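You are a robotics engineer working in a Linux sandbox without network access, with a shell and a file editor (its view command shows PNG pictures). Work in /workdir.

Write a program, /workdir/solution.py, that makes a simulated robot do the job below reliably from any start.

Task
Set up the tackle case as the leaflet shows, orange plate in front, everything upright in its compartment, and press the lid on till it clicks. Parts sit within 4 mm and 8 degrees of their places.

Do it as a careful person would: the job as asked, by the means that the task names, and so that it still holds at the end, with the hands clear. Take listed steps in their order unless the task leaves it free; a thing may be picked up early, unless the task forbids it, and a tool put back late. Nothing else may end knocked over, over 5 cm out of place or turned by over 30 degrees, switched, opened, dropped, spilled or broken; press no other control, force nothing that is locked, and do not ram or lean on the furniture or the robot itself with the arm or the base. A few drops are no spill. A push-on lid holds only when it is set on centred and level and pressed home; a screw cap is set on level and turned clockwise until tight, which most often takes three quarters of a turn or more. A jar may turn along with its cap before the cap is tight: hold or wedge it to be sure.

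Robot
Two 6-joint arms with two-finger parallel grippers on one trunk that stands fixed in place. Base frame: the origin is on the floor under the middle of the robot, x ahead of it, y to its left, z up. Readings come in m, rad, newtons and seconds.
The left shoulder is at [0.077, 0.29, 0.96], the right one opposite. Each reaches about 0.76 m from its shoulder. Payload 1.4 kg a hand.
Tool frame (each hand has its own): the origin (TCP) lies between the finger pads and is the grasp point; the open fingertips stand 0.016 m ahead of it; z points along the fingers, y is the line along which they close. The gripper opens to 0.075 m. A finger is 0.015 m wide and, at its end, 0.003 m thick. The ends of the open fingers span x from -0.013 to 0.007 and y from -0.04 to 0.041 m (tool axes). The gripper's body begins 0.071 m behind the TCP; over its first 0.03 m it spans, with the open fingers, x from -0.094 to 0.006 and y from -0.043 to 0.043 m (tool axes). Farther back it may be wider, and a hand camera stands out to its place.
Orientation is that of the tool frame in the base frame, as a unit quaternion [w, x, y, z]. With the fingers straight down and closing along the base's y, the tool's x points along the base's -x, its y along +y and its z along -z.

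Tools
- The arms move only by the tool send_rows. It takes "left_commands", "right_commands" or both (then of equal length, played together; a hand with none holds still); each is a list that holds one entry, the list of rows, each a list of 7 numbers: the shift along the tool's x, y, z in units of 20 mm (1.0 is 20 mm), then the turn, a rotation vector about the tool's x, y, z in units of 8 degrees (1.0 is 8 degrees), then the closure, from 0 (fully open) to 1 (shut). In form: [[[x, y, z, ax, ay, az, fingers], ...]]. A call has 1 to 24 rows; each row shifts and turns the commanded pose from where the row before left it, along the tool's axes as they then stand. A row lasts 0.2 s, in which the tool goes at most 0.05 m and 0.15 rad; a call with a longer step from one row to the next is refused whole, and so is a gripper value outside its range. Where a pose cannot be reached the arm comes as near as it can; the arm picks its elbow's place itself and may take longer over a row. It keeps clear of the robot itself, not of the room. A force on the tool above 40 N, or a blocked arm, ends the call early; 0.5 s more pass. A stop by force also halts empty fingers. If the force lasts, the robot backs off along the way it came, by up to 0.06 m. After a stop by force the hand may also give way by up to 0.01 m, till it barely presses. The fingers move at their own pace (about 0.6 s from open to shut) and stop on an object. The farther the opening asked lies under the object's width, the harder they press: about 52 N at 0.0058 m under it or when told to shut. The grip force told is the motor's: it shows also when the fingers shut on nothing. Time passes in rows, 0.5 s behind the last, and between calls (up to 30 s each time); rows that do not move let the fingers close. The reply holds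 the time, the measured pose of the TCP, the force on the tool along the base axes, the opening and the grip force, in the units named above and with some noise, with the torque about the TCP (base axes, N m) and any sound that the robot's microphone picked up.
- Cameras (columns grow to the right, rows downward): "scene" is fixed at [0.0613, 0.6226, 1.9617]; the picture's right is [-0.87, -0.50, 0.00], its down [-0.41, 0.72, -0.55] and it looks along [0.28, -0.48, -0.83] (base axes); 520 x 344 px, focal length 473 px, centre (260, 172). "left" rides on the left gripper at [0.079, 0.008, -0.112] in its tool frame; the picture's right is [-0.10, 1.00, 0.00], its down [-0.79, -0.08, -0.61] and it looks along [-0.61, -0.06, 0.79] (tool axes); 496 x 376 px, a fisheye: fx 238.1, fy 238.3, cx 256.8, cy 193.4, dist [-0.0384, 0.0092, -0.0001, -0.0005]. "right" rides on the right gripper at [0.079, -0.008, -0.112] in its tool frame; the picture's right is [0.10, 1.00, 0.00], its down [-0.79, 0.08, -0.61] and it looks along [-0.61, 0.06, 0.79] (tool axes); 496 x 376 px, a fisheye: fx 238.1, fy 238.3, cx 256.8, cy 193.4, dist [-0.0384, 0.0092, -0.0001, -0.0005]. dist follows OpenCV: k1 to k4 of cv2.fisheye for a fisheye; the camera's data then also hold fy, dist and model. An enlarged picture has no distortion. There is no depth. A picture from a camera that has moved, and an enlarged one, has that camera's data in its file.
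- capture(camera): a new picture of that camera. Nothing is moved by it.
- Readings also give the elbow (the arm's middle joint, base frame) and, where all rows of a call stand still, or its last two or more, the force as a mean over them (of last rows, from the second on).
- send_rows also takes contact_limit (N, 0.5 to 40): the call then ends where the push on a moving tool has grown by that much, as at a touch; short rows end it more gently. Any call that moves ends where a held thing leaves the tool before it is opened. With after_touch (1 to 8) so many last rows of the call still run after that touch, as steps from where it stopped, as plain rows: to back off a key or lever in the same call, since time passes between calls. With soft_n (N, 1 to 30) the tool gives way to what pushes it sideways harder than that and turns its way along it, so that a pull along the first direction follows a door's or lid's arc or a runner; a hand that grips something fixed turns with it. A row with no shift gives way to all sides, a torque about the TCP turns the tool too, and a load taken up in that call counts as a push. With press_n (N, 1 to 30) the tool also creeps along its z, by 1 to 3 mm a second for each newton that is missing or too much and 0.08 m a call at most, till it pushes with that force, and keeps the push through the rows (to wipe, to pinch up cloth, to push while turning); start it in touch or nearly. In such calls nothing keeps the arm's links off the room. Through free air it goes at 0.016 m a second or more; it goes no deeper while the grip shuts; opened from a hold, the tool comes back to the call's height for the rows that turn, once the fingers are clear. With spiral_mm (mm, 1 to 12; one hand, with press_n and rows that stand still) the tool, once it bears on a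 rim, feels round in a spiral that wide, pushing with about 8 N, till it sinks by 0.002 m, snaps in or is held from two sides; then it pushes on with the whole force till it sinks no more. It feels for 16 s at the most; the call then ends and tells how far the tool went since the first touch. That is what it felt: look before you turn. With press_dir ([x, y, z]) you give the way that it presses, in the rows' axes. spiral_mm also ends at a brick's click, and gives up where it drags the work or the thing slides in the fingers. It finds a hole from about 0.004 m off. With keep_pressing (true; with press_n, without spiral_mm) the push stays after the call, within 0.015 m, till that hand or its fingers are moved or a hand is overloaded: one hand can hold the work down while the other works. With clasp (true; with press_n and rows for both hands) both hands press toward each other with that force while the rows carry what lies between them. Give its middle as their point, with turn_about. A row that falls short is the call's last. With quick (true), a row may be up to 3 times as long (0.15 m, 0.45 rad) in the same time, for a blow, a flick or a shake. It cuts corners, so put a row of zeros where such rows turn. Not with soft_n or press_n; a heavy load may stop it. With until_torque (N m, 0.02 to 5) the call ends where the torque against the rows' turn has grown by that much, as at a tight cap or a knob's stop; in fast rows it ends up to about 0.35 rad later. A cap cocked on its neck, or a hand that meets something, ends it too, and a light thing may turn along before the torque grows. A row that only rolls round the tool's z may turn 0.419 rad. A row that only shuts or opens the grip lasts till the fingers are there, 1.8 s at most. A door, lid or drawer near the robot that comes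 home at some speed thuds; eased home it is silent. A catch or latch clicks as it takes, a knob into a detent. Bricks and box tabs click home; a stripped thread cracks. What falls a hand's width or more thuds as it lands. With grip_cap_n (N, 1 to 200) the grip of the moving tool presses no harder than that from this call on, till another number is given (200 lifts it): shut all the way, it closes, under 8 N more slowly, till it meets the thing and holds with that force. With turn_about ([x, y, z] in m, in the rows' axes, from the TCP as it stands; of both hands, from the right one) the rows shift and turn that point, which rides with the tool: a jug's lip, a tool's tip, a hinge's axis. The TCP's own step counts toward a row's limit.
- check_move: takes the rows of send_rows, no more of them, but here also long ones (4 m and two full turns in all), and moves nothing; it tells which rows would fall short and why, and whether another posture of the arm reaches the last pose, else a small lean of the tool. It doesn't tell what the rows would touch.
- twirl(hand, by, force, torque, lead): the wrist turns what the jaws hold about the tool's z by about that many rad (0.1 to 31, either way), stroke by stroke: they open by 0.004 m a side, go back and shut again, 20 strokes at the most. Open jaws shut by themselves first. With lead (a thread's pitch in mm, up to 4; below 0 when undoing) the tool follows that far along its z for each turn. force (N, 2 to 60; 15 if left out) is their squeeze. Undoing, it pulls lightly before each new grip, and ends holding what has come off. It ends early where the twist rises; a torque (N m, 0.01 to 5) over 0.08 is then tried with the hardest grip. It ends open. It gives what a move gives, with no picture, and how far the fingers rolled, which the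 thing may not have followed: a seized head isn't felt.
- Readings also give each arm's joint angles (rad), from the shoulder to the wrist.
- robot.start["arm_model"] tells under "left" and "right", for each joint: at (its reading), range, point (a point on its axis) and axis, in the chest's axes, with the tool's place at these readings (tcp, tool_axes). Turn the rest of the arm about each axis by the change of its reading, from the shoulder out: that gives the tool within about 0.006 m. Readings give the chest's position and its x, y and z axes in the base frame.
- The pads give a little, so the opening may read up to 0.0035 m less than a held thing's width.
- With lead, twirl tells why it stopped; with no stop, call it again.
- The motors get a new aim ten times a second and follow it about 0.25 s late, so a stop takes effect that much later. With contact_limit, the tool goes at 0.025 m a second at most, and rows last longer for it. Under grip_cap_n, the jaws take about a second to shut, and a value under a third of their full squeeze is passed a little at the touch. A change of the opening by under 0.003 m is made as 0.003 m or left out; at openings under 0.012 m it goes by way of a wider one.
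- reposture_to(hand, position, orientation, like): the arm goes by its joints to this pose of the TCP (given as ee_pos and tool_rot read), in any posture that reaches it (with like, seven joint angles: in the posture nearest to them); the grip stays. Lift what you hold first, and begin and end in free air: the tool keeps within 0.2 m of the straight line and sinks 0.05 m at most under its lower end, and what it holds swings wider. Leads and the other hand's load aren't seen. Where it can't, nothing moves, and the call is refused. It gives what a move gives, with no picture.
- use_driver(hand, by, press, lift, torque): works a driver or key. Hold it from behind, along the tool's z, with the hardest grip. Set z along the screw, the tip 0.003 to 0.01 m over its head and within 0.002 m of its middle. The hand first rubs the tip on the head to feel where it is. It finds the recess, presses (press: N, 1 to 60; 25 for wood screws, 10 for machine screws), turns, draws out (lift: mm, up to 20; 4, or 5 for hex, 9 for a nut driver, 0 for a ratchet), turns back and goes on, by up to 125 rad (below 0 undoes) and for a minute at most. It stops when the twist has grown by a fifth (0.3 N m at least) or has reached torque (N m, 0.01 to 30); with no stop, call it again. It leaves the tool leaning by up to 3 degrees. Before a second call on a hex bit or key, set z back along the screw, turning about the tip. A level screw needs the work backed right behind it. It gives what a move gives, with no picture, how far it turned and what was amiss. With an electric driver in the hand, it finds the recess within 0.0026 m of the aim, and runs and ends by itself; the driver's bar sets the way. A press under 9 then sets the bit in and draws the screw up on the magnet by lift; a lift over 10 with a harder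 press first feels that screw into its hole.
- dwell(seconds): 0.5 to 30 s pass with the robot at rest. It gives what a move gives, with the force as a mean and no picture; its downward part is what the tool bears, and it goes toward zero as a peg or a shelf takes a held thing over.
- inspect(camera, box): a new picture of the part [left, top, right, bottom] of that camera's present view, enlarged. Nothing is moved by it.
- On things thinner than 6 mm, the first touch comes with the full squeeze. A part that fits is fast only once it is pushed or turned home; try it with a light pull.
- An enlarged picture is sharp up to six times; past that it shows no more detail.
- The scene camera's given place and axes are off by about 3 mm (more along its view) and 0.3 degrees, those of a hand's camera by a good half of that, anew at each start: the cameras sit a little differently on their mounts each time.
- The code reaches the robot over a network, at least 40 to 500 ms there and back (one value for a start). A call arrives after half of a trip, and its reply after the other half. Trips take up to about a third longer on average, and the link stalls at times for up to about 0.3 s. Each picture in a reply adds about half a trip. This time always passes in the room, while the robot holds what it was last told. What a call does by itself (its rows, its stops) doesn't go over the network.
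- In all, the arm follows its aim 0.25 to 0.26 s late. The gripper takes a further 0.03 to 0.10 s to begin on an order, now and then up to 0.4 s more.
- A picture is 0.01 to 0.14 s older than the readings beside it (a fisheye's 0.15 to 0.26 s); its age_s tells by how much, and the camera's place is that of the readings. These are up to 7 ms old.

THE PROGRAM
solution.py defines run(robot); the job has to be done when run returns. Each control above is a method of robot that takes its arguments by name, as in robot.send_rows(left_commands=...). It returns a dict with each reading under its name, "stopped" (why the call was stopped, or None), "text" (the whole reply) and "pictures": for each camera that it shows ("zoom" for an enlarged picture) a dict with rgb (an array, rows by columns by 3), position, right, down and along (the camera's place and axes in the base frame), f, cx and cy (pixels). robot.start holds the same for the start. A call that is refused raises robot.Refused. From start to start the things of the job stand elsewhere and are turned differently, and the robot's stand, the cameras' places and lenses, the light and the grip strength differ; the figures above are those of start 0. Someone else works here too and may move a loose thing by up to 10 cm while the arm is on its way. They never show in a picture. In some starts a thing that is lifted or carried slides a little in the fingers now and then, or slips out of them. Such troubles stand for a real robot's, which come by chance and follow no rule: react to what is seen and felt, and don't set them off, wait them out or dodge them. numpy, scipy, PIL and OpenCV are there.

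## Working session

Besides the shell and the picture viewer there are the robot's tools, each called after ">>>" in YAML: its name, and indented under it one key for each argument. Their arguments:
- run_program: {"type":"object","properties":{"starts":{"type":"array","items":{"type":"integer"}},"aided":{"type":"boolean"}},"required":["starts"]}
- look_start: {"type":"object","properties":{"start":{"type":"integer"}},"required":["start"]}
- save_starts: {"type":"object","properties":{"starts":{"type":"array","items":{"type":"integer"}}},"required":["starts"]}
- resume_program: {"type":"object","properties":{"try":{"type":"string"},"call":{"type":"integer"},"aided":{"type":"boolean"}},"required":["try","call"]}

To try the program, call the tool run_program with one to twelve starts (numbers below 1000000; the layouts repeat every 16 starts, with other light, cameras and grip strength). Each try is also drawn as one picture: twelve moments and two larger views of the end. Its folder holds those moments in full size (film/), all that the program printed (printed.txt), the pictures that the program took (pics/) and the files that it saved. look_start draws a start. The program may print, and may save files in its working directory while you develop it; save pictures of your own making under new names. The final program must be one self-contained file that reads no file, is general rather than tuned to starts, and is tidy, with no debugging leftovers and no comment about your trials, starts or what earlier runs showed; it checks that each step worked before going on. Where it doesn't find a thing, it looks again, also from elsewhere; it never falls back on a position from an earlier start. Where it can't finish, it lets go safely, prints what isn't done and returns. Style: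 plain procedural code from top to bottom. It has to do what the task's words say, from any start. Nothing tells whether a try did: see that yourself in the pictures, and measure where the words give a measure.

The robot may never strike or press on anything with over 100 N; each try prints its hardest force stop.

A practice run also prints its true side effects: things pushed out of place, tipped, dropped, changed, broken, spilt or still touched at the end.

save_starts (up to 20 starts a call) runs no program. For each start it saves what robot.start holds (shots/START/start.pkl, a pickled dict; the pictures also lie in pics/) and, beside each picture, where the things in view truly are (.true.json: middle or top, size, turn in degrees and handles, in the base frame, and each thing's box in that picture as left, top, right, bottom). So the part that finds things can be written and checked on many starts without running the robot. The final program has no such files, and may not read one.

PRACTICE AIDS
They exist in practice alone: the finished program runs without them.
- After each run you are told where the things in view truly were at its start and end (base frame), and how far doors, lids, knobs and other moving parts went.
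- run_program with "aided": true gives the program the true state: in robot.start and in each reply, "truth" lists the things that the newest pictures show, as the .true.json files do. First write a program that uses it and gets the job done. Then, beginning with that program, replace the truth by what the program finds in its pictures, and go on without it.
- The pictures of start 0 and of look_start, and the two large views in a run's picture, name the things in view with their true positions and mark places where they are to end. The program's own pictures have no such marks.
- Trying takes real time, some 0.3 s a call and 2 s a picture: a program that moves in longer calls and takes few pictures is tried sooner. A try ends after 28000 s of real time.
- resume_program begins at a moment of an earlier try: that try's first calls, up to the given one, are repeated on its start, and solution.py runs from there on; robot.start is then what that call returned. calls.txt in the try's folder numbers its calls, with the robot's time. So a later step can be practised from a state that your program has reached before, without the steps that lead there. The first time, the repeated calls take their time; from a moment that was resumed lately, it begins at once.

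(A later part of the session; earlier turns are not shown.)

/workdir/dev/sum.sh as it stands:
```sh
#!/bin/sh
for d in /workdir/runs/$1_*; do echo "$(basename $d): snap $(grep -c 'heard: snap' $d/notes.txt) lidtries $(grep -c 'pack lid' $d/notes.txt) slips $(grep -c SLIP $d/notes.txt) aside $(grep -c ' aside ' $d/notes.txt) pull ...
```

>>> run_program:
  starts: [233,234,235,236,237,238,239,242,244,247,248,249]

```text
start 233: the program ran to its end; ended at 1405 s after 865 calls; force stops 0; side effects: none; picture: runs/084_start233/film.png
truly, at the start (base frame, m): tackle case middle [0.563, -0.063, 0.761], turned 98.0 degrees; divider middle [0.428, -0.272, 0.766], turned -94.0 degrees; divider middle [0.425, -0.308, 0.766], turned -94.0 degrees; divider middle [0.422, -0.344, 0.766], turned -94.0 degrees; divider middle [0.42, -0.38, 0.766], turned -94.0 degrees; divider middle [0.417, -0.416, 0.766], turned -94.0 degrees; divider middle [0.414, -0.452, 0.766], turned -94.0 degrees; gold jigging lure middle [0.729, 0.24, 0.748], turned -27.0 degrees; teal jigging lure middle [0.612, 0.133, 0.748], turned 178.0 degrees; green bait pot middle [0.581, 0.321, 0.752], turned 98.0 degrees; blue line spool middle [0.444, 0.367, 0.749], turned 95.0 degrees; blue line spool middle [0.387, -0.121, 0.749], turned 88.0 degrees; black bait pot middle [0.595, 0.201, 0.752], turned 66.0 degrees; red bobber middle [0.384, -0.008, 0.757], turned 1.0 degrees; yellow bobber middle [0.503, 0.212, 0.757], turned 87.0 degrees; pink depth weight middle [0.453, 0.144, 0.755], turned 19.0 degrees
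truly, at the end (base frame, m): tackle case middle [0.436, 0.018, 0.761], turned -91.0 degrees; divider middle [0.498, 0.017, 0.762], turned -91.0 degrees; divider middle [0.436, -0.051, 0.762], turned -91.0 degrees; divider middle [0.377, 0.087, 0.762], turned -91.0 degrees; divider middle [0.438, 0.087, 0.762], turned -91.0 degrees; divider middle [0.376, 0.018, 0.762], turned -91.0 degrees; divider middle [0.375, -0.05, 0.762], turned -91.0 degrees; gold jigging lure middle [0.496, 0.086, 0.752], turned -91.0 degrees; teal jigging lure middle [0.497, -0.052, 0.752], turned -90.0 degrees; green bait pot middle [0.439, 0.12, 0.756], turned 97.0 degrees; blue line spool middle [0.437, 0.05, 0.753], turned 79.0 degrees; blue line spool middle [0.437, -0.013, 0.753], turned 58.0 degrees; black bait pot middle [0.436, -0.087, 0.756], turned 35.0 degrees; red bobber middle [0.377, 0.122, 0.761], turned 45.0 degrees; yellow bobber middle [0.377, 0.054, 0.761], turned 106.0 degrees; pink depth weight middle [0.375, -0.015, 0.759], turned 47.0 degrees

start 234: the program ran to its end; ended at 1458 s after 978 calls; force stops 0; side effects: none; picture: runs/084_start234/film.png
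truly, at the start (base frame, m): tackle case middle [0.573, -0.01, 0.761], turned -83.0 degrees; divider middle [0.38, -0.18, 0.766], turned -86.0 degrees; divider middle [0.382, -0.216, 0.766], turned -86.0 degrees; divider middle [0.385, -0.252, 0.766], turned -86.0 degrees; divider middle [0.387, -0.288, 0.766], turned -86.0 degrees; divider middle [0.39, -0.323, 0.766], turned -86.0 degrees; divider middle [0.392, -0.359, 0.766], turned -86.0 degrees; gold jigging lure middle [0.454, 0.419, 0.748], turned -89.0 degrees; teal jigging lure middle [0.646, 0.287, 0.748], turned -85.0 degrees; green bait pot middle [0.391, 0.176, 0.752], turned 57.0 degrees; blue line spool middle [0.513, 0.348, 0.749], turned -23.0 degrees; blue line spool middle [0.412, -0.014, 0.749], turned 86.0 degrees; black bait pot middle [0.39, 0.078, 0.752], turned -172.0 degrees; red bobber middle [0.511, 0.189, 0.757], turned 62.0 degrees; yellow bobber middle [0.459, 0.245, 0.757], turned -88.0 degrees; pink depth weight middle [0.595, 0.26, 0.755], turned 11.0 degrees
truly, at the end (base frame, m): tackle case middle [0.42, 0.062, 0.761], turned -90.0 degrees; divider middle [0.423, 0.13, 0.762], turned -90.0 degrees; divider middle [0.483, 0.062, 0.762], turned -90.0 degrees; divider middle [0.362, 0.131, 0.762], turned -91.0 degrees; divider middle [0.422, -0.007, 0.762], turned -91.0 degrees; divider middle [0.361, 0.062, 0.762], turned -91.0 degrees; divider middle [0.361, -0.006, 0.762], turned -91.0 degrees; gold jigging lure middle [0.482, 0.13, 0.752], turned -91.0 degrees; teal jigging lure middle [0.481, -0.009, 0.752], turned -91.0 degrees; green bait pot middle [0.423, 0.164, 0.756], turned 71.0 degrees; blue line spool middle [0.421, 0.094, 0.753], turned -40.0 degrees;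 blue line spool middle [0.422, 0.031, 0.753], turned 59.0 degrees; black bait pot middle [0.421, -0.041, 0.756], turned -143.0 degrees; red bobber middle [0.363, 0.166, 0.761], turned 60.0 degrees; yellow bobber middle [0.361, 0.098, 0.761], turned -88.0 degrees; pink depth weight middle [0.362, 0.028, 0.759], turned -5.0 degrees

start 235: the program ran to its end; ended at 1634 s after 887 calls; force stops 0; side effects: none; picture: runs/084_start235/film.png
truly, at the start (base frame, m): tackle case middle [0.545, -0.062, 0.761], turned -88.0 degrees; divider middle [0.341, -0.348, 0.766], turned -77.0 degrees; divider middle [0.349, -0.383, 0.766], turned -77.0 degrees; divider middle [0.358, -0.418, 0.766], turned -77.0 degrees; divider middle [0.366, -0.453, 0.766], turned -77.0 degrees; divider middle [0.375, -0.488, 0.766], turned -77.0 degrees; divider middle [0.383, -0.523, 0.766], turned -77.0 degrees; gold jigging lure middle [0.336, -0.022, 0.748], turned -79.0 degrees; teal jigging lure middle [0.354, 0.104, 0.748], turned -1.0 degrees; green bait pot middle [0.486, -0.274, 0.752], turned 0.0 degrees; blue line spool middle [0.384, 0.232, 0.749], turned -10.0 degrees; blue line spool middle [0.316, -0.175, 0.749], turned 78.0 degrees; black bait pot middle [0.615, 0.146, 0.752], turned 119.0 degrees; red bobber middle [0.413, -0.25, 0.757], turned -20.0 degrees; yellow bobber middle [0.414, 0.353, 0.757], turned -155.0 degrees; pink depth weight middle [0.394, -0.139, 0.755], turned -16.0 degrees
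truly, at the end (base frame, m): tackle case middle [0.421, 0.004, 0.761], turned -83.0 degrees; divider middle [0.37, -0.072, 0.762], turned -83.0 degrees; divider middle [0.353, 0.064, 0.762], turned -83.0 degrees; divider middle [0.431, -0.064, 0.762], turned -83.0 degrees; divider middle [0.414, 0.072, 0.762], turned -83.0 degrees; divider middle [0.362, -0.003, 0.762], turned -83.0 degrees; divider middle [0.483, 0.012, 0.762], turned -83.0 degrees; gold jigging lure middle [0.474, 0.081, 0.752], turned -83.0 degrees; teal jigging lure middle [0.492, -0.058, 0.752], turned -82.0 degrees; green bait pot middle [0.411, 0.108, 0.756], turned 20.0 degrees; blue line spool middle [0.425, -0.027, 0.753], turned 12.0 degrees; blue line spool middle [0.418, 0.037, 0.753], turned 85.0 degrees; black bait pot middle [0.434, -0.098, 0.756], turned 127.0 degrees; red bobber middle [0.349, 0.099, 0.761], turned -29.0 degrees; yellow bobber middle [0.357, 0.03, 0.761], turned -162.0 degrees; pink depth weight middle [0.367, -0.037, 0.759], turned -53.0 degrees

start 236: the program ran to its end; ended at 1739 s after 879 calls; force stops 0; side effects: none; picture: runs/084_start236/film.png
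truly, at the start (base frame, m): tackle case middle [0.538, -0.07, 0.761], turned -88.0 degrees; divider middle [0.349, -0.264, 0.766], turned -94.0 degrees; divider middle [0.346, -0.3, 0.766], turned -94.0 degrees; divider middle [0.344, -0.336, 0.766], turned -94.0 degrees; divider middle [0.342, -0.372, 0.766], turned -94.0 degrees; divider middle [0.339, -0.408, 0.766], turned -94.0 degrees; divider middle [0.337, -0.444, 0.766], turned -94.0 degrees; gold jigging lure middle [0.399, -0.125, 0.748], turned 70.0 degrees; teal jigging lure middle [0.34, -0.016, 0.748], turned -179.0 degrees; green bait pot middle [0.693, -0.106, 0.752], turned 177.0 degrees; blue line spool middle [0.432, 0.363, 0.749], turned 81.0 degrees; blue line spool middle [0.318, -0.08, 0.749], turned -119.0 degrees; black bait pot middle [0.595, 0.151, 0.752], turned 22.0 degrees; red bobber middle [0.392, 0.296, 0.757], turned 88.0 degrees; yellow bobber middle [0.438, 0.29, 0.757], turned 96.0 degrees; pink depth weight middle [0.437, 0.193, 0.755], turned -38.0 degrees
truly, at the end (base frame, m): tackle case middle [0.427, -0.023, 0.761], turned -91.0 degrees; divider middle [0.367, -0.023, 0.762], turned -91.0 degrees; divider middle [0.366, -0.092, 0.762], turned -91.0 degrees; divider middle [0.428, -0.092, 0.762], turned -91.0 degrees; divider middle [0.368, 0.046, 0.762], turned -91.0 degrees; divider middle [0.429, 0.045, 0.762], turned -91.0 degrees; divider middle [0.489, -0.024, 0.762], turned -90.0 degrees; gold jigging lure middle [0.489, 0.044, 0.752], turned -91.0 degrees; teal jigging lure middle [0.488, -0.093, 0.752], turned -90.0 degrees; green bait pot middle [0.428, 0.08, 0.756], turned 86.0 degrees; blue line spool middle [0.428, 0.009, 0.753], turned 110.0 degrees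; blue line spool middle [0.428, -0.056, 0.753], turned -75.0 degrees; black bait pot middle [0.425, -0.127, 0.756], turned 36.0 degrees; red bobber middle [0.368, 0.081, 0.761], turned 74.0 degrees; yellow bobber middle [0.367, 0.012, 0.761], turned 170.0 degrees; pink depth weight middle [0.366, -0.056, 0.759], turned -53.0 degrees

start 237: the program ran to its end; ended at 1674 s after 1004 calls; force stops 0; side effects: none; picture: runs/084_start237/film.png
truly, at the start (base frame, m): tackle case middle [0.596, -0.195, 0.761], turned 85.0 degrees; divider middle [0.42, -0.348, 0.766], turned -93.0 degrees; divider middle [0.418, -0.384, 0.766], turned -93.0 degrees; divider middle [0.415, -0.42, 0.766], turned -93.0 degrees; divider middle [0.413, -0.456, 0.766], turned -93.0 degrees; divider middle [0.411, -0.492, 0.766], turned -93.0 degrees; divider middle [0.409, -0.528, 0.766], turned -93.0 degrees; gold jigging lure middle [0.438, 0.152, 0.748], turned 131.0 degrees; teal jigging lure middle [0.404, 0.059, 0.748], turned -156.0 degrees; green bait pot middle [0.44, -0.162, 0.752], turned -62.0 degrees; blue line spool middle [0.624, 0.066, 0.749], turned -9.0 degrees; blue line spool middle [0.365, -0.67, 0.749], turned -163.0 degrees; black bait pot middle [0.521, 0.191, 0.752], turned -5.0 degrees; red bobber middle [0.42, -0.031, 0.757], turned 126.0 degrees; yellow bobber middle [0.71, 0.124, 0.757], turned -49.0 degrees; pink depth weight middle [0.59, 0.216, 0.755], turned -12.0 degrees
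truly, at the end (base frame, m): tackle case middle [0.43, -0.013, 0.761], turned -89.0 degrees; divider middle [0.368, 0.054, 0.762], turned -88.0 degrees; divider middle [0.433, -0.082, 0.762], turned -88.0 degrees; divider middle [0.493, -0.012, 0.762], turned -89.0 degrees; divider middle [0.43, 0.055, 0.762], turned -89.0 degrees; divider middle [0.372, -0.083, 0.762], turned -89.0 degrees; divider middle [0.371, -0.015, 0.762], turned -89.0 degrees; gold jigging lure middle [0.489, 0.055, 0.752], turned -89.0 degrees; teal jigging lure middle [0.495, -0.081, 0.752], turned -89.0 degrees; green bait pot middle [0.429, 0.09, 0.756], turned -76.0 degrees; blue line spool middle [0.431, 0.018, 0.753], turned 7.0 degrees; blue line spool middle [0.433, -0.045, 0.753], turned -117.0 degrees; black bait pot middle [0.433, -0.118, 0.756], turned 11.0 degrees; red bobber middle [0.369, 0.089, 0.761], turned 39.0 degrees; yellow bobber middle [0.37, 0.019, 0.761], turned -77.0 degrees; pink depth weight middle [0.371, -0.049, 0.759], turned -11.0 degrees

start 238: the program ran to its end; ended at 1567 s after 869 calls; force stops 0; side effects: none; picture: runs/084_start238/film.png
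truly, at the start (base frame, m): tackle case middle [0.533, -0.067, 0.761], turned -89.0 degrees; divider middle [0.38, -0.279, 0.766], turned -99.0 degrees; divider middle [0.375, -0.314, 0.766], turned -99.0 degrees; divider middle [0.369, -0.35, 0.766], turned -99.0 degrees; divider middle [0.364, -0.385, 0.766], turned -99.0 degrees; divider middle [0.358, -0.421, 0.766], turned -99.0 degrees; divider middle [0.353, -0.457, 0.766], turned -99.0 degrees; gold jigging lure middle [0.414, 0.162, 0.748], turned -153.0 degrees; teal jigging lure middle [0.51, 0.124, 0.748], turned -134.0 degrees; green bait pot middle [0.353, 0.091, 0.752], turned 10.0 degrees; blue line spool middle [0.613, 0.254, 0.749], turned 69.0 degrees; blue line spool middle [0.375, -0.165, 0.749], turned 82.0 degrees; black bait pot middle [0.711, 0.137, 0.752], turned 111.0 degrees; red bobber middle [0.36, -0.069, 0.757], turned 112.0 degrees; yellow bobber middle [0.47, 0.281, 0.757], turned -154.0 degrees; pink depth weight middle [0.507, 0.392, 0.755], turned -164.0 degrees
truly, at the end (base frame, m): tackle case middle [0.436, 0.061, 0.761], turned -91.0 degrees; divider middle [0.436, -0.008, 0.762], turned -91.0 degrees; divider middle [0.376, -0.006, 0.762], turned -91.0 degrees; divider middle [0.376, 0.062, 0.762], turned -91.0 degrees; divider middle [0.379, 0.13, 0.762], turned -91.0 degrees; divider middle [0.44, 0.129, 0.762], turned -91.0 degrees; divider middle [0.499, 0.059, 0.762], turned -91.0 degrees; gold jigging lure middle [0.5, 0.128, 0.752], turned -91.0 degrees; teal jigging lure middle [0.498, -0.011, 0.752], turned -93.0 degrees; green bait pot middle [0.441, 0.163, 0.756], turned 54.0 degrees; blue line spool middle [0.439, 0.092, 0.753], turned 83.0 degrees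; blue line spool middle [0.437, 0.028, 0.753], turned 66.0 degrees; black bait pot middle [0.434, -0.042, 0.756], turned -26.0 degrees; red bobber middle [0.38, 0.166, 0.761], turned 170.0 degrees; yellow bobber middle [0.378, 0.096, 0.761], turned -156.0 degrees; pink depth weight middle [0.376, 0.027, 0.759], turned 180.0 degrees

start 239: the program ran to its end; ended at 1360 s after 812 calls; force stops 0; side effects: none; picture: runs/084_start239/film.png
truly, at the start (base frame, m): tackle case middle [0.558, -0.118, 0.761], turned -85.0 degrees; divider middle [0.367, -0.313, 0.766], turned -97.0 degrees; divider middle [0.362, -0.348, 0.766], turned -97.0 degrees; divider middle [0.358, -0.384, 0.766], turned -97.0 degrees; divider middle [0.353, -0.42, 0.766], turned -97.0 degrees; divider middle [0.348, -0.456, 0.766], turned -97.0 degrees; divider middle [0.344, -0.491, 0.766], turned -97.0 degrees; gold jigging lure middle [0.659, 0.107, 0.748], turned 151.0 degrees; teal jigging lure middle [0.63, 0.18, 0.748], turned 155.0 degrees; green bait pot middle [0.401, 0.015, 0.752], turned -95.0 degrees; blue line spool middle [0.425, 0.246, 0.749], turned -105.0 degrees; blue line spool middle [0.387, -0.175, 0.749], turned 11.0 degrees; black bait pot middle [0.567, 0.322, 0.752], turned 74.0 degrees; red bobber middle [0.342, -0.236, 0.757], turned 3.0 degrees; yellow bobber middle [0.328, 0.235, 0.757], turned 51.0 degrees; pink depth weight middle [0.527, 0.238, 0.755], turned 15.0 degrees
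truly, at the end (base frame, m): tackle case middle [0.434, 0.022, 0.761], turned -91.0 degrees; divider middle [0.496, 0.021, 0.762], turned -91.0 degrees; divider middle [0.373, -0.046, 0.762], turned -91.0 degrees; divider middle [0.374, 0.023, 0.762], turned -91.0 degrees; divider middle [0.375, 0.091, 0.762], turned -91.0 degrees; divider middle [0.434, -0.046, 0.762], turned -91.0 degrees; divider middle [0.436, 0.09, 0.762], turned -91.0 degrees; gold jigging lure middle [0.499, 0.089, 0.752], turned -91.0 degrees; teal jigging lure middle [0.495, -0.048, 0.752], turned -91.0 degrees; green bait pot middle [0.436, 0.125, 0.756], turned -66.0 degrees; blue line spool middle [0.436, 0.054, 0.753], turned -106.0 degrees; blue line spool middle [0.433, -0.009, 0.753], turned -5.0 degrees; black bait pot middle [0.433, -0.082, 0.756], turned 73.0 degrees; red bobber middle [0.376, 0.126, 0.761], turned 62.0 degrees; yellow bobber middle [0.374, 0.057, 0.761], turned -10.0 degrees; pink depth weight middle [0.374, -0.012, 0.759], turned 14.0 degrees

start 242: the program ran to its end; ended at 1317 s after 833 calls; force stops 0; side effects: none; picture: runs/084_start242/film.png
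truly, at the start (base frame, m): tackle case middle [0.616, 0.066, 0.761], turned 79.0 degrees; divider middle [0.381, -0.216, 0.766], turned -91.0 degrees; divider middle [0.381, -0.252, 0.766], turned -91.0 degrees; divider middle [0.381, -0.288, 0.766], turned -91.0 degrees; divider middle [0.381, -0.324, 0.766], turned -91.0 degrees; divider middle [0.38, -0.36, 0.766], turned -91.0 degrees; divider middle [0.38, -0.396, 0.766], turned -91.0 degrees; gold jigging lure middle [0.385, 0.222, 0.748], turned 55.0 degrees; teal jigging lure middle [0.596, 0.436, 0.748], turned 96.0 degrees; green bait pot middle [0.508, 0.334, 0.752], turned 43.0 degrees; blue line spool middle [0.595, 0.349, 0.749], turned -36.0 degrees; blue line spool middle [0.443, -0.081, 0.749], turned -113.0 degrees; black bait pot middle [0.42, 0.314, 0.752], turned 3.0 degrees; red bobber middle [0.397, 0.059, 0.757], turned -71.0 degrees; yellow bobber middle [0.454, 0.215, 0.757], turned 148.0 degrees; pink depth weight middle [0.773, 0.246, 0.755], turned -65.0 degrees
truly, at the end (base frame, m): tackle case middle [0.43, 0.068, 0.761], turned -87.0 degrees; divider middle [0.493, 0.071, 0.762], turned -87.0 degrees; divider middle [0.371, 0.065, 0.762], turned -87.0 degrees; divider middle [0.368, 0.134, 0.762], turned -87.0 degrees; divider middle [0.435, 0.0, 0.762], turned -87.0 degrees; divider middle [0.374, -0.003, 0.762], turned -87.0 degrees; divider middle [0.429, 0.136, 0.762], turned -87.0 degrees; gold jigging lure middle [0.49, 0.138, 0.752], turned -88.0 degrees; teal jigging lure middle [0.496, 0.002, 0.752], turned -88.0 degrees; green bait pot middle [0.427, 0.172, 0.756], turned 30.0 degrees; blue line spool middle [0.429, 0.101, 0.753], turned -48.0 degrees; blue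 line spool middle [0.433, 0.036, 0.753], turned -156.0 degrees; black bait pot middle [0.436, -0.035, 0.756], turned -9.0 degrees; red bobber middle [0.365, 0.169, 0.761], turned -23.0 degrees; yellow bobber middle [0.37, 0.098, 0.761], turned 150.0 degrees; pink depth weight middle [0.371, 0.031, 0.759], turned -137.0 degrees

start 244: the program ran to its end; ended at 1662 s after 1088 calls; force stops 0; side effects: none; picture: runs/084_start244/film.png
truly, at the start (base frame, m): tackle case middle [0.607, 0.048, 0.761], turned -89.0 degrees; divider middle [0.463, -0.227, 0.766], turned -88.0 degrees; divider middle [0.464, -0.263, 0.766], turned -88.0 degrees; divider middle [0.465, -0.299, 0.766], turned -88.0 degrees; divider middle [0.467, -0.335, 0.766], turned -88.0 degrees; divider middle [0.468, -0.371, 0.766], turned -88.0 degrees; divider middle [0.469, -0.407, 0.766], turned -88.0 degrees; gold jigging lure middle [0.692, 0.258, 0.748], turned 73.0 degrees; teal jigging lure middle [0.471, 0.366, 0.748], turned -129.0 degrees; green bait pot middle [0.435, 0.211, 0.752], turned 50.0 degrees; blue line spool middle [0.708, 0.486, 0.749], turned 67.0 degrees; blue line spool middle [0.435, -0.095, 0.749], turned 62.0 degrees; black bait pot middle [0.782, 0.318, 0.752], turned 156.0 degrees; red bobber middle [0.54, 0.265, 0.757], turned -66.0 degrees; yellow bobber middle [0.756, 0.389, 0.757], turned 6.0 degrees; pink depth weight middle [0.553, 0.338, 0.755], turned -39.0 degrees
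truly, at the end (base frame, m): tackle case middle [0.459, 0.139, 0.761], turned -100.0 degrees; divider middle [0.449, 0.072, 0.762], turned -100.0 degrees; divider middle [0.389, 0.082, 0.761], turned -99.0 degrees; divider middle [0.472, 0.207, 0.762], turned -100.0 degrees; divider middle [0.412, 0.217, 0.762], turned -100.0 degrees; divider middle [0.4, 0.149, 0.762], turned -100.0 degrees; divider middle [0.521, 0.129, 0.762], turned -99.0 degrees; gold jigging lure middle [0.531, 0.195, 0.753], turned -100.0 degrees; teal jigging lure middle [0.51, 0.06, 0.752], turned -100.0 degrees; green bait pot middle [0.477, 0.24, 0.757], turned 41.0 degrees; blue line spool middle [0.466, 0.17, 0.754], turned 26.0 degrees; blue line spool middle [0.454, 0.109, 0.753], turned 36.0 degrees; black bait pot middle [0.442, 0.038, 0.756], turned 43.0 degrees; red bobber middle [0.417, 0.251, 0.762], turned -85.0 degrees; yellow bobber middle [0.407, 0.182, 0.761], turned -34.0 degrees; pink depth weight middle [0.396, 0.115, 0.758], turned -49.0 degrees

start 247: the program ran to its end; ended at 1964 s after 1054 calls; force stops 0; side effects: none; picture: runs/084_start247/film.png
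truly, at the start (base frame, m): tackle case middle [0.662, 0.055, 0.761], turned -91.0 degrees; divider middle [0.492, -0.081, 0.766], turned -93.0 degrees; divider middle [0.49, -0.117, 0.766], turned -93.0 degrees; divider middle [0.488, -0.153, 0.766], turned -93.0 degrees; divider middle [0.486, -0.189, 0.766], turned -93.0 degrees; divider middle [0.484, -0.225, 0.766], turned -93.0 degrees; divider middle [0.482, -0.26, 0.766], turned -93.0 degrees; gold jigging lure middle [0.649, 0.415, 0.748], turned -112.0 degrees; teal jigging lure middle [0.491, 0.403, 0.748], turned -75.0 degrees; green bait pot middle [0.468, 0.246, 0.752], turned -30.0 degrees; blue line spool middle [0.644, 0.301, 0.749], turned -180.0 degrees; blue line spool middle [0.474, 0.18, 0.749], turned 92.0 degrees; black bait pot middle [0.426, 0.101, 0.752], turned -119.0 degrees; red bobber middle [0.531, 0.048, 0.757], turned -87.0 degrees; yellow bobber middle [0.473, 0.021, 0.757], turned 137.0 degrees; pink depth weight middle [0.757, 0.36, 0.755], turned -11.0 degrees
truly, at the end (base frame, m): tackle case middle [0.477, 0.098, 0.761], turned -90.0 degrees; divider middle [0.54, 0.098, 0.762], turned -90.0 degrees; divider middle [0.478, 0.166, 0.762], turned -90.0 degrees; divider middle [0.479, 0.029, 0.762], turned -90.0 degrees; divider middle [0.418, 0.029, 0.762], turned -90.0 degrees; divider middle [0.417, 0.097, 0.762], turned -90.0 degrees; divider middle [0.418, 0.166, 0.762], turned -90.0 degrees; gold jigging lure middle [0.539, 0.166, 0.752], turned -90.0 degrees; teal jigging lure middle [0.54, 0.027, 0.752], turned -90.0 degrees; green bait pot middle [0.479, 0.2, 0.756], turned -31.0 degrees; blue line spool middle [0.478, 0.066, 0.753], turned -179.0 degrees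; blue line spool middle [0.479, 0.129, 0.753], turned 106.0 degrees; black bait pot middle [0.479, -0.006, 0.756], turned -165.0 degrees; red bobber middle [0.418, 0.201, 0.761], turned -86.0 degrees; yellow bobber middle [0.417, 0.132, 0.761], turned 120.0 degrees; pink depth weight middle [0.417, 0.063, 0.759], turned -71.0 degrees

start 248: the program ran to its end; ended at 1503 s after 934 calls; force stops 0; side effects: none; picture: runs/084_start248/film.png
truly, at the start (base frame, m): tackle case middle [0.574, 0.047, 0.761], turned -86.0 degrees; divider middle [0.423, -0.224, 0.766], turned -90.0 degrees; divider middle [0.423, -0.26, 0.766], turned -90.0 degrees; divider middle [0.422, -0.296, 0.766], turned -90.0 degrees; divider middle [0.422, -0.332, 0.766], turned -90.0 degrees; divider middle [0.422, -0.368, 0.766], turned -90.0 degrees; divider middle [0.422, -0.404, 0.766], turned -90.0 degrees; gold jigging lure middle [0.726, 0.476, 0.748], turned 139.0 degrees; teal jigging lure middle [0.387, 0.245, 0.748], turned 72.0 degrees; green bait pot middle [0.42, 0.076, 0.752], turned 112.0 degrees; blue line spool middle [0.699, 0.288, 0.749], turned 148.0 degrees; blue line spool middle [0.422, -0.069, 0.749], turned 157.0 degrees; black bait pot middle [0.503, 0.402, 0.752], turned -4.0 degrees; red bobber middle [0.445, -0.162, 0.757], turned -60.0 degrees; yellow bobber middle [0.427, 0.367, 0.757], turned -153.0 degrees; pink depth weight middle [0.716, 0.153, 0.755], turned 18.0 degrees
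truly, at the end (base frame, m): tackle case middle [0.428, 0.038, 0.761], turned -89.0 degrees; divider middle [0.367, 0.106, 0.762], turned -89.0 degrees; divider middle [0.491, 0.04, 0.762], turned -89.0 degrees; divider middle [0.369, 0.037, 0.762], turned -89.0 degrees; divider middle [0.37, -0.032, 0.762], turned -89.0 degrees; divider middle [0.431, -0.03, 0.762], turned -89.0 degrees; divider middle [0.428, 0.107, 0.762], turned -89.0 degrees; gold jigging lure middle [0.488, 0.109, 0.752], turned -89.0 degrees; teal jigging lure middle [0.491, -0.03, 0.752], turned -89.0 degrees; green bait pot middle [0.427, 0.141, 0.756], turned 157.0 degrees; blue line spool middle [0.43, 0.007, 0.753], turned 149.0 degrees; blue line spool middle [0.429, 0.07, 0.753], turned 130.0 degrees; black bait pot middle [0.431, -0.065, 0.756], turned -3.0 degrees; red bobber middle [0.366, 0.142, 0.761], turned -75.0 degrees; yellow bobber middle [0.368, 0.072, 0.761], turned -152.0 degrees; pink depth weight middle [0.37, 0.003, 0.759], turned -99.0 degrees

start 249: the program ran to its end; ended at 1520 s after 930 calls; force stops 0; side effects: none; picture: runs/084_start249/film.png
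truly, at the start (base frame, m): tackle case middle [0.563, -0.063, 0.761], turned 98.0 degrees; divider middle [0.428, -0.272, 0.766], turned -94.0 degrees; divider middle [0.425, -0.308, 0.766], turned -94.0 degrees; divider middle [0.422, -0.344, 0.766], turned -94.0 degrees; divider middle [0.42, -0.38, 0.766], turned -94.0 degrees; divider middle [0.417, -0.416, 0.766], turned -94.0 degrees; divider middle [0.414, -0.452, 0.766], turned -94.0 degrees; gold jigging lure middle [0.729, 0.24, 0.748], turned -27.0 degrees; teal jigging lure middle [0.612, 0.133, 0.748], turned 178.0 degrees; green bait pot middle [0.581, 0.321, 0.752], turned 98.0 degrees; blue line spool middle [0.444, 0.367, 0.749], turned 95.0 degrees; blue line spool middle [0.387, -0.121, 0.749], turned 88.0 degrees; black bait pot middle [0.595, 0.201, 0.752], turned 66.0 degrees; red bobber middle [0.384, -0.008, 0.757], turned 1.0 degrees; yellow bobber middle [0.503, 0.212, 0.757], turned 87.0 degrees; pink depth weight middle [0.453, 0.144, 0.755], turned 19.0 degrees
truly, at the end (base frame, m): tackle case middle [0.437, 0.019, 0.761], turned -91.0 degrees; divider middle [0.5, 0.018, 0.762], turned -91.0 degrees; divider middle [0.377, -0.048, 0.762], turned -91.0 degrees; divider middle [0.44, 0.088, 0.762], turned -91.0 degrees; divider middle [0.378, 0.02, 0.762], turned -91.0 degrees; divider middle [0.437, -0.049, 0.762], turned -91.0 degrees; divider middle [0.38, 0.088, 0.762], turned -91.0 degrees; gold jigging lure middle [0.502, 0.086, 0.752], turned -91.0 degrees; teal jigging lure middle [0.498, -0.053, 0.752], turned -91.0 degrees; green bait pot middle [0.44, 0.123, 0.756], turned 97.0 degrees; blue line spool middle [0.438, 0.051, 0.753], turned 79.0 degrees; blue line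 spool middle [0.438, -0.012, 0.753], turned 57.0 degrees; black bait pot middle [0.436, -0.086, 0.756], turned 80.0 degrees; red bobber middle [0.378, 0.124, 0.761], turned 44.0 degrees; yellow bobber middle [0.378, 0.055, 0.761], turned 101.0 degrees; pink depth weight middle [0.377, -0.014, 0.759], turned 47.0 degrees
```

```bash
cd /workdir; dev/sum.sh 084; grep -A200 "pack lid" runs/084_start244/notes.txt | grep -v measure | cut -c1-130 | tail -60; grep "stand\|case \[\|MOVED\|SLIP" runs/084_start244/notes.txt
```

```text
084_start233: snap 1 lidtries 2 slips 0 aside 6 pull 0 packs 21 stops 0 moved 0 heard:       1 heard: snap 
084_start234: snap 1 lidtries 3 slips 0 aside 8 pull 0 packs 28 stops 0 moved 0 heard:       1 heard: snap 
084_start235: snap 1 lidtries 1 slips 1 aside 7 pull 0 packs 17 stops 1 moved 0 heard:       1 heard: snap 
084_start236: snap 1 lidtries 1 slips 1 aside 5 pull 0 packs 21 stops 1 moved 0 heard:       1 heard: snap 
084_start237: snap 1 lidtries 1 slips 0 aside 8 pull 0 packs 24 stops 0 moved 0 heard:       1 heard: snap 
084_start238: snap 1 lidtries 1 slips 0 aside 6 pull 0 packs 20 stops 0 moved 0 heard:       1 heard: snap 
084_start239: snap 1 lidtries 1 slips 0 aside 5 pull 0 packs 20 stops 0 moved 0 heard:       1 heard: snap 
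084_start242: snap 1 lidtries 1 slips 0 aside 6 pull 0 packs 19 stops 0 moved 0 heard:       1 heard: snap 
084_start244: snap 1 lidtries 2 slips 0 aside 13 pull 0 packs 29 stops 0 moved 0 heard:       1 heard: snap 
084_start247: snap 1 lidtries 4 slips 0 aside 12 pull 2 packs 26 stops 0 moved 0 heard:       1 heard: snap 
084_start248: snap 1 lidtries 1 slips 1 aside 7 pull 0 packs 23 stops 1 moved 0 heard:       1 heard: snap 
084_start249: snap 1 lidtries 2 slips 0 aside 8 pull 0 packs 24 stops 0 moved 0 heard:       1 heard: snap 
1011 pack lid None
1011 aside lid [ 0.638 -0.305] ('right', array([ 0.54 , -0.554]), np.float64(2.9))
1024 sunk [  0.3   2.2   1.8 -11.4  -2.9   2.1]
1025 width 0.0178
1032 grip [-0.2  0.6 -1.4 -0.3 -0.1  5.7]
1038 laid [ 0.5 -0.7  1.6 -1.1 -1.4  0.6]
1041 up 0.032 [ -6.8  -0.6 -16.4]
1043 pack lid ('right', array([ 0.54 , -0.556]), np.float64(4.3), 30)
1053 again [-2.5 -1.4 -1.6  6.6 -4.9  0.1]
1055 sunk [-1.   0.3 -1.3 -3.2  2.1  1.7]
1056 width 0.0135
1063 grip [ 0.4  0.3  0.2 -0.  -0.1 -2.8]
1068 over [ -2.9  -1.3   9.9 -10.7   5.8   1.3]
1070 over [-1.6 -0.2 11.  -4.8 -0.1  1. ]
1072 over [ -2.1  -1.   11.8 -10.1   5.3   0.4]
1074 over [-1.2 -0.8 10.2 -4.8 -0.4 -0.3]
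1076 over [ 0.2 -0.7 13.7 -2.8 -2.1 -2.3]
1077 lid [-1.1 -1.2  4.6 -2.7  3.2 -0.5]
1078 lid [ 0.128 -0.134 -0.758  0.045  0.54  -0.451]
1079 pressed [ 1.7  1.4 -4.1  8.1 -6.5 -4. ]
1079 TEXT heard: snap
1080 pressed [ 0.6  2.5 -9.1  9.3  0.9 -4.1]
1084 up 0.034 [-7.1 -4.6 -0.3]
1086 CK 1086
47 stand [0.599 0.046 0.023] [ 0.466  0.005 -0.14 ]
121 case [ 0.468  0.007 -0.134]
516 stand [ 0.469  0.007 -0.136] [ 0.451  0.14  -0.14 ]
587 case [ 0.452  0.136 -0.167]
```

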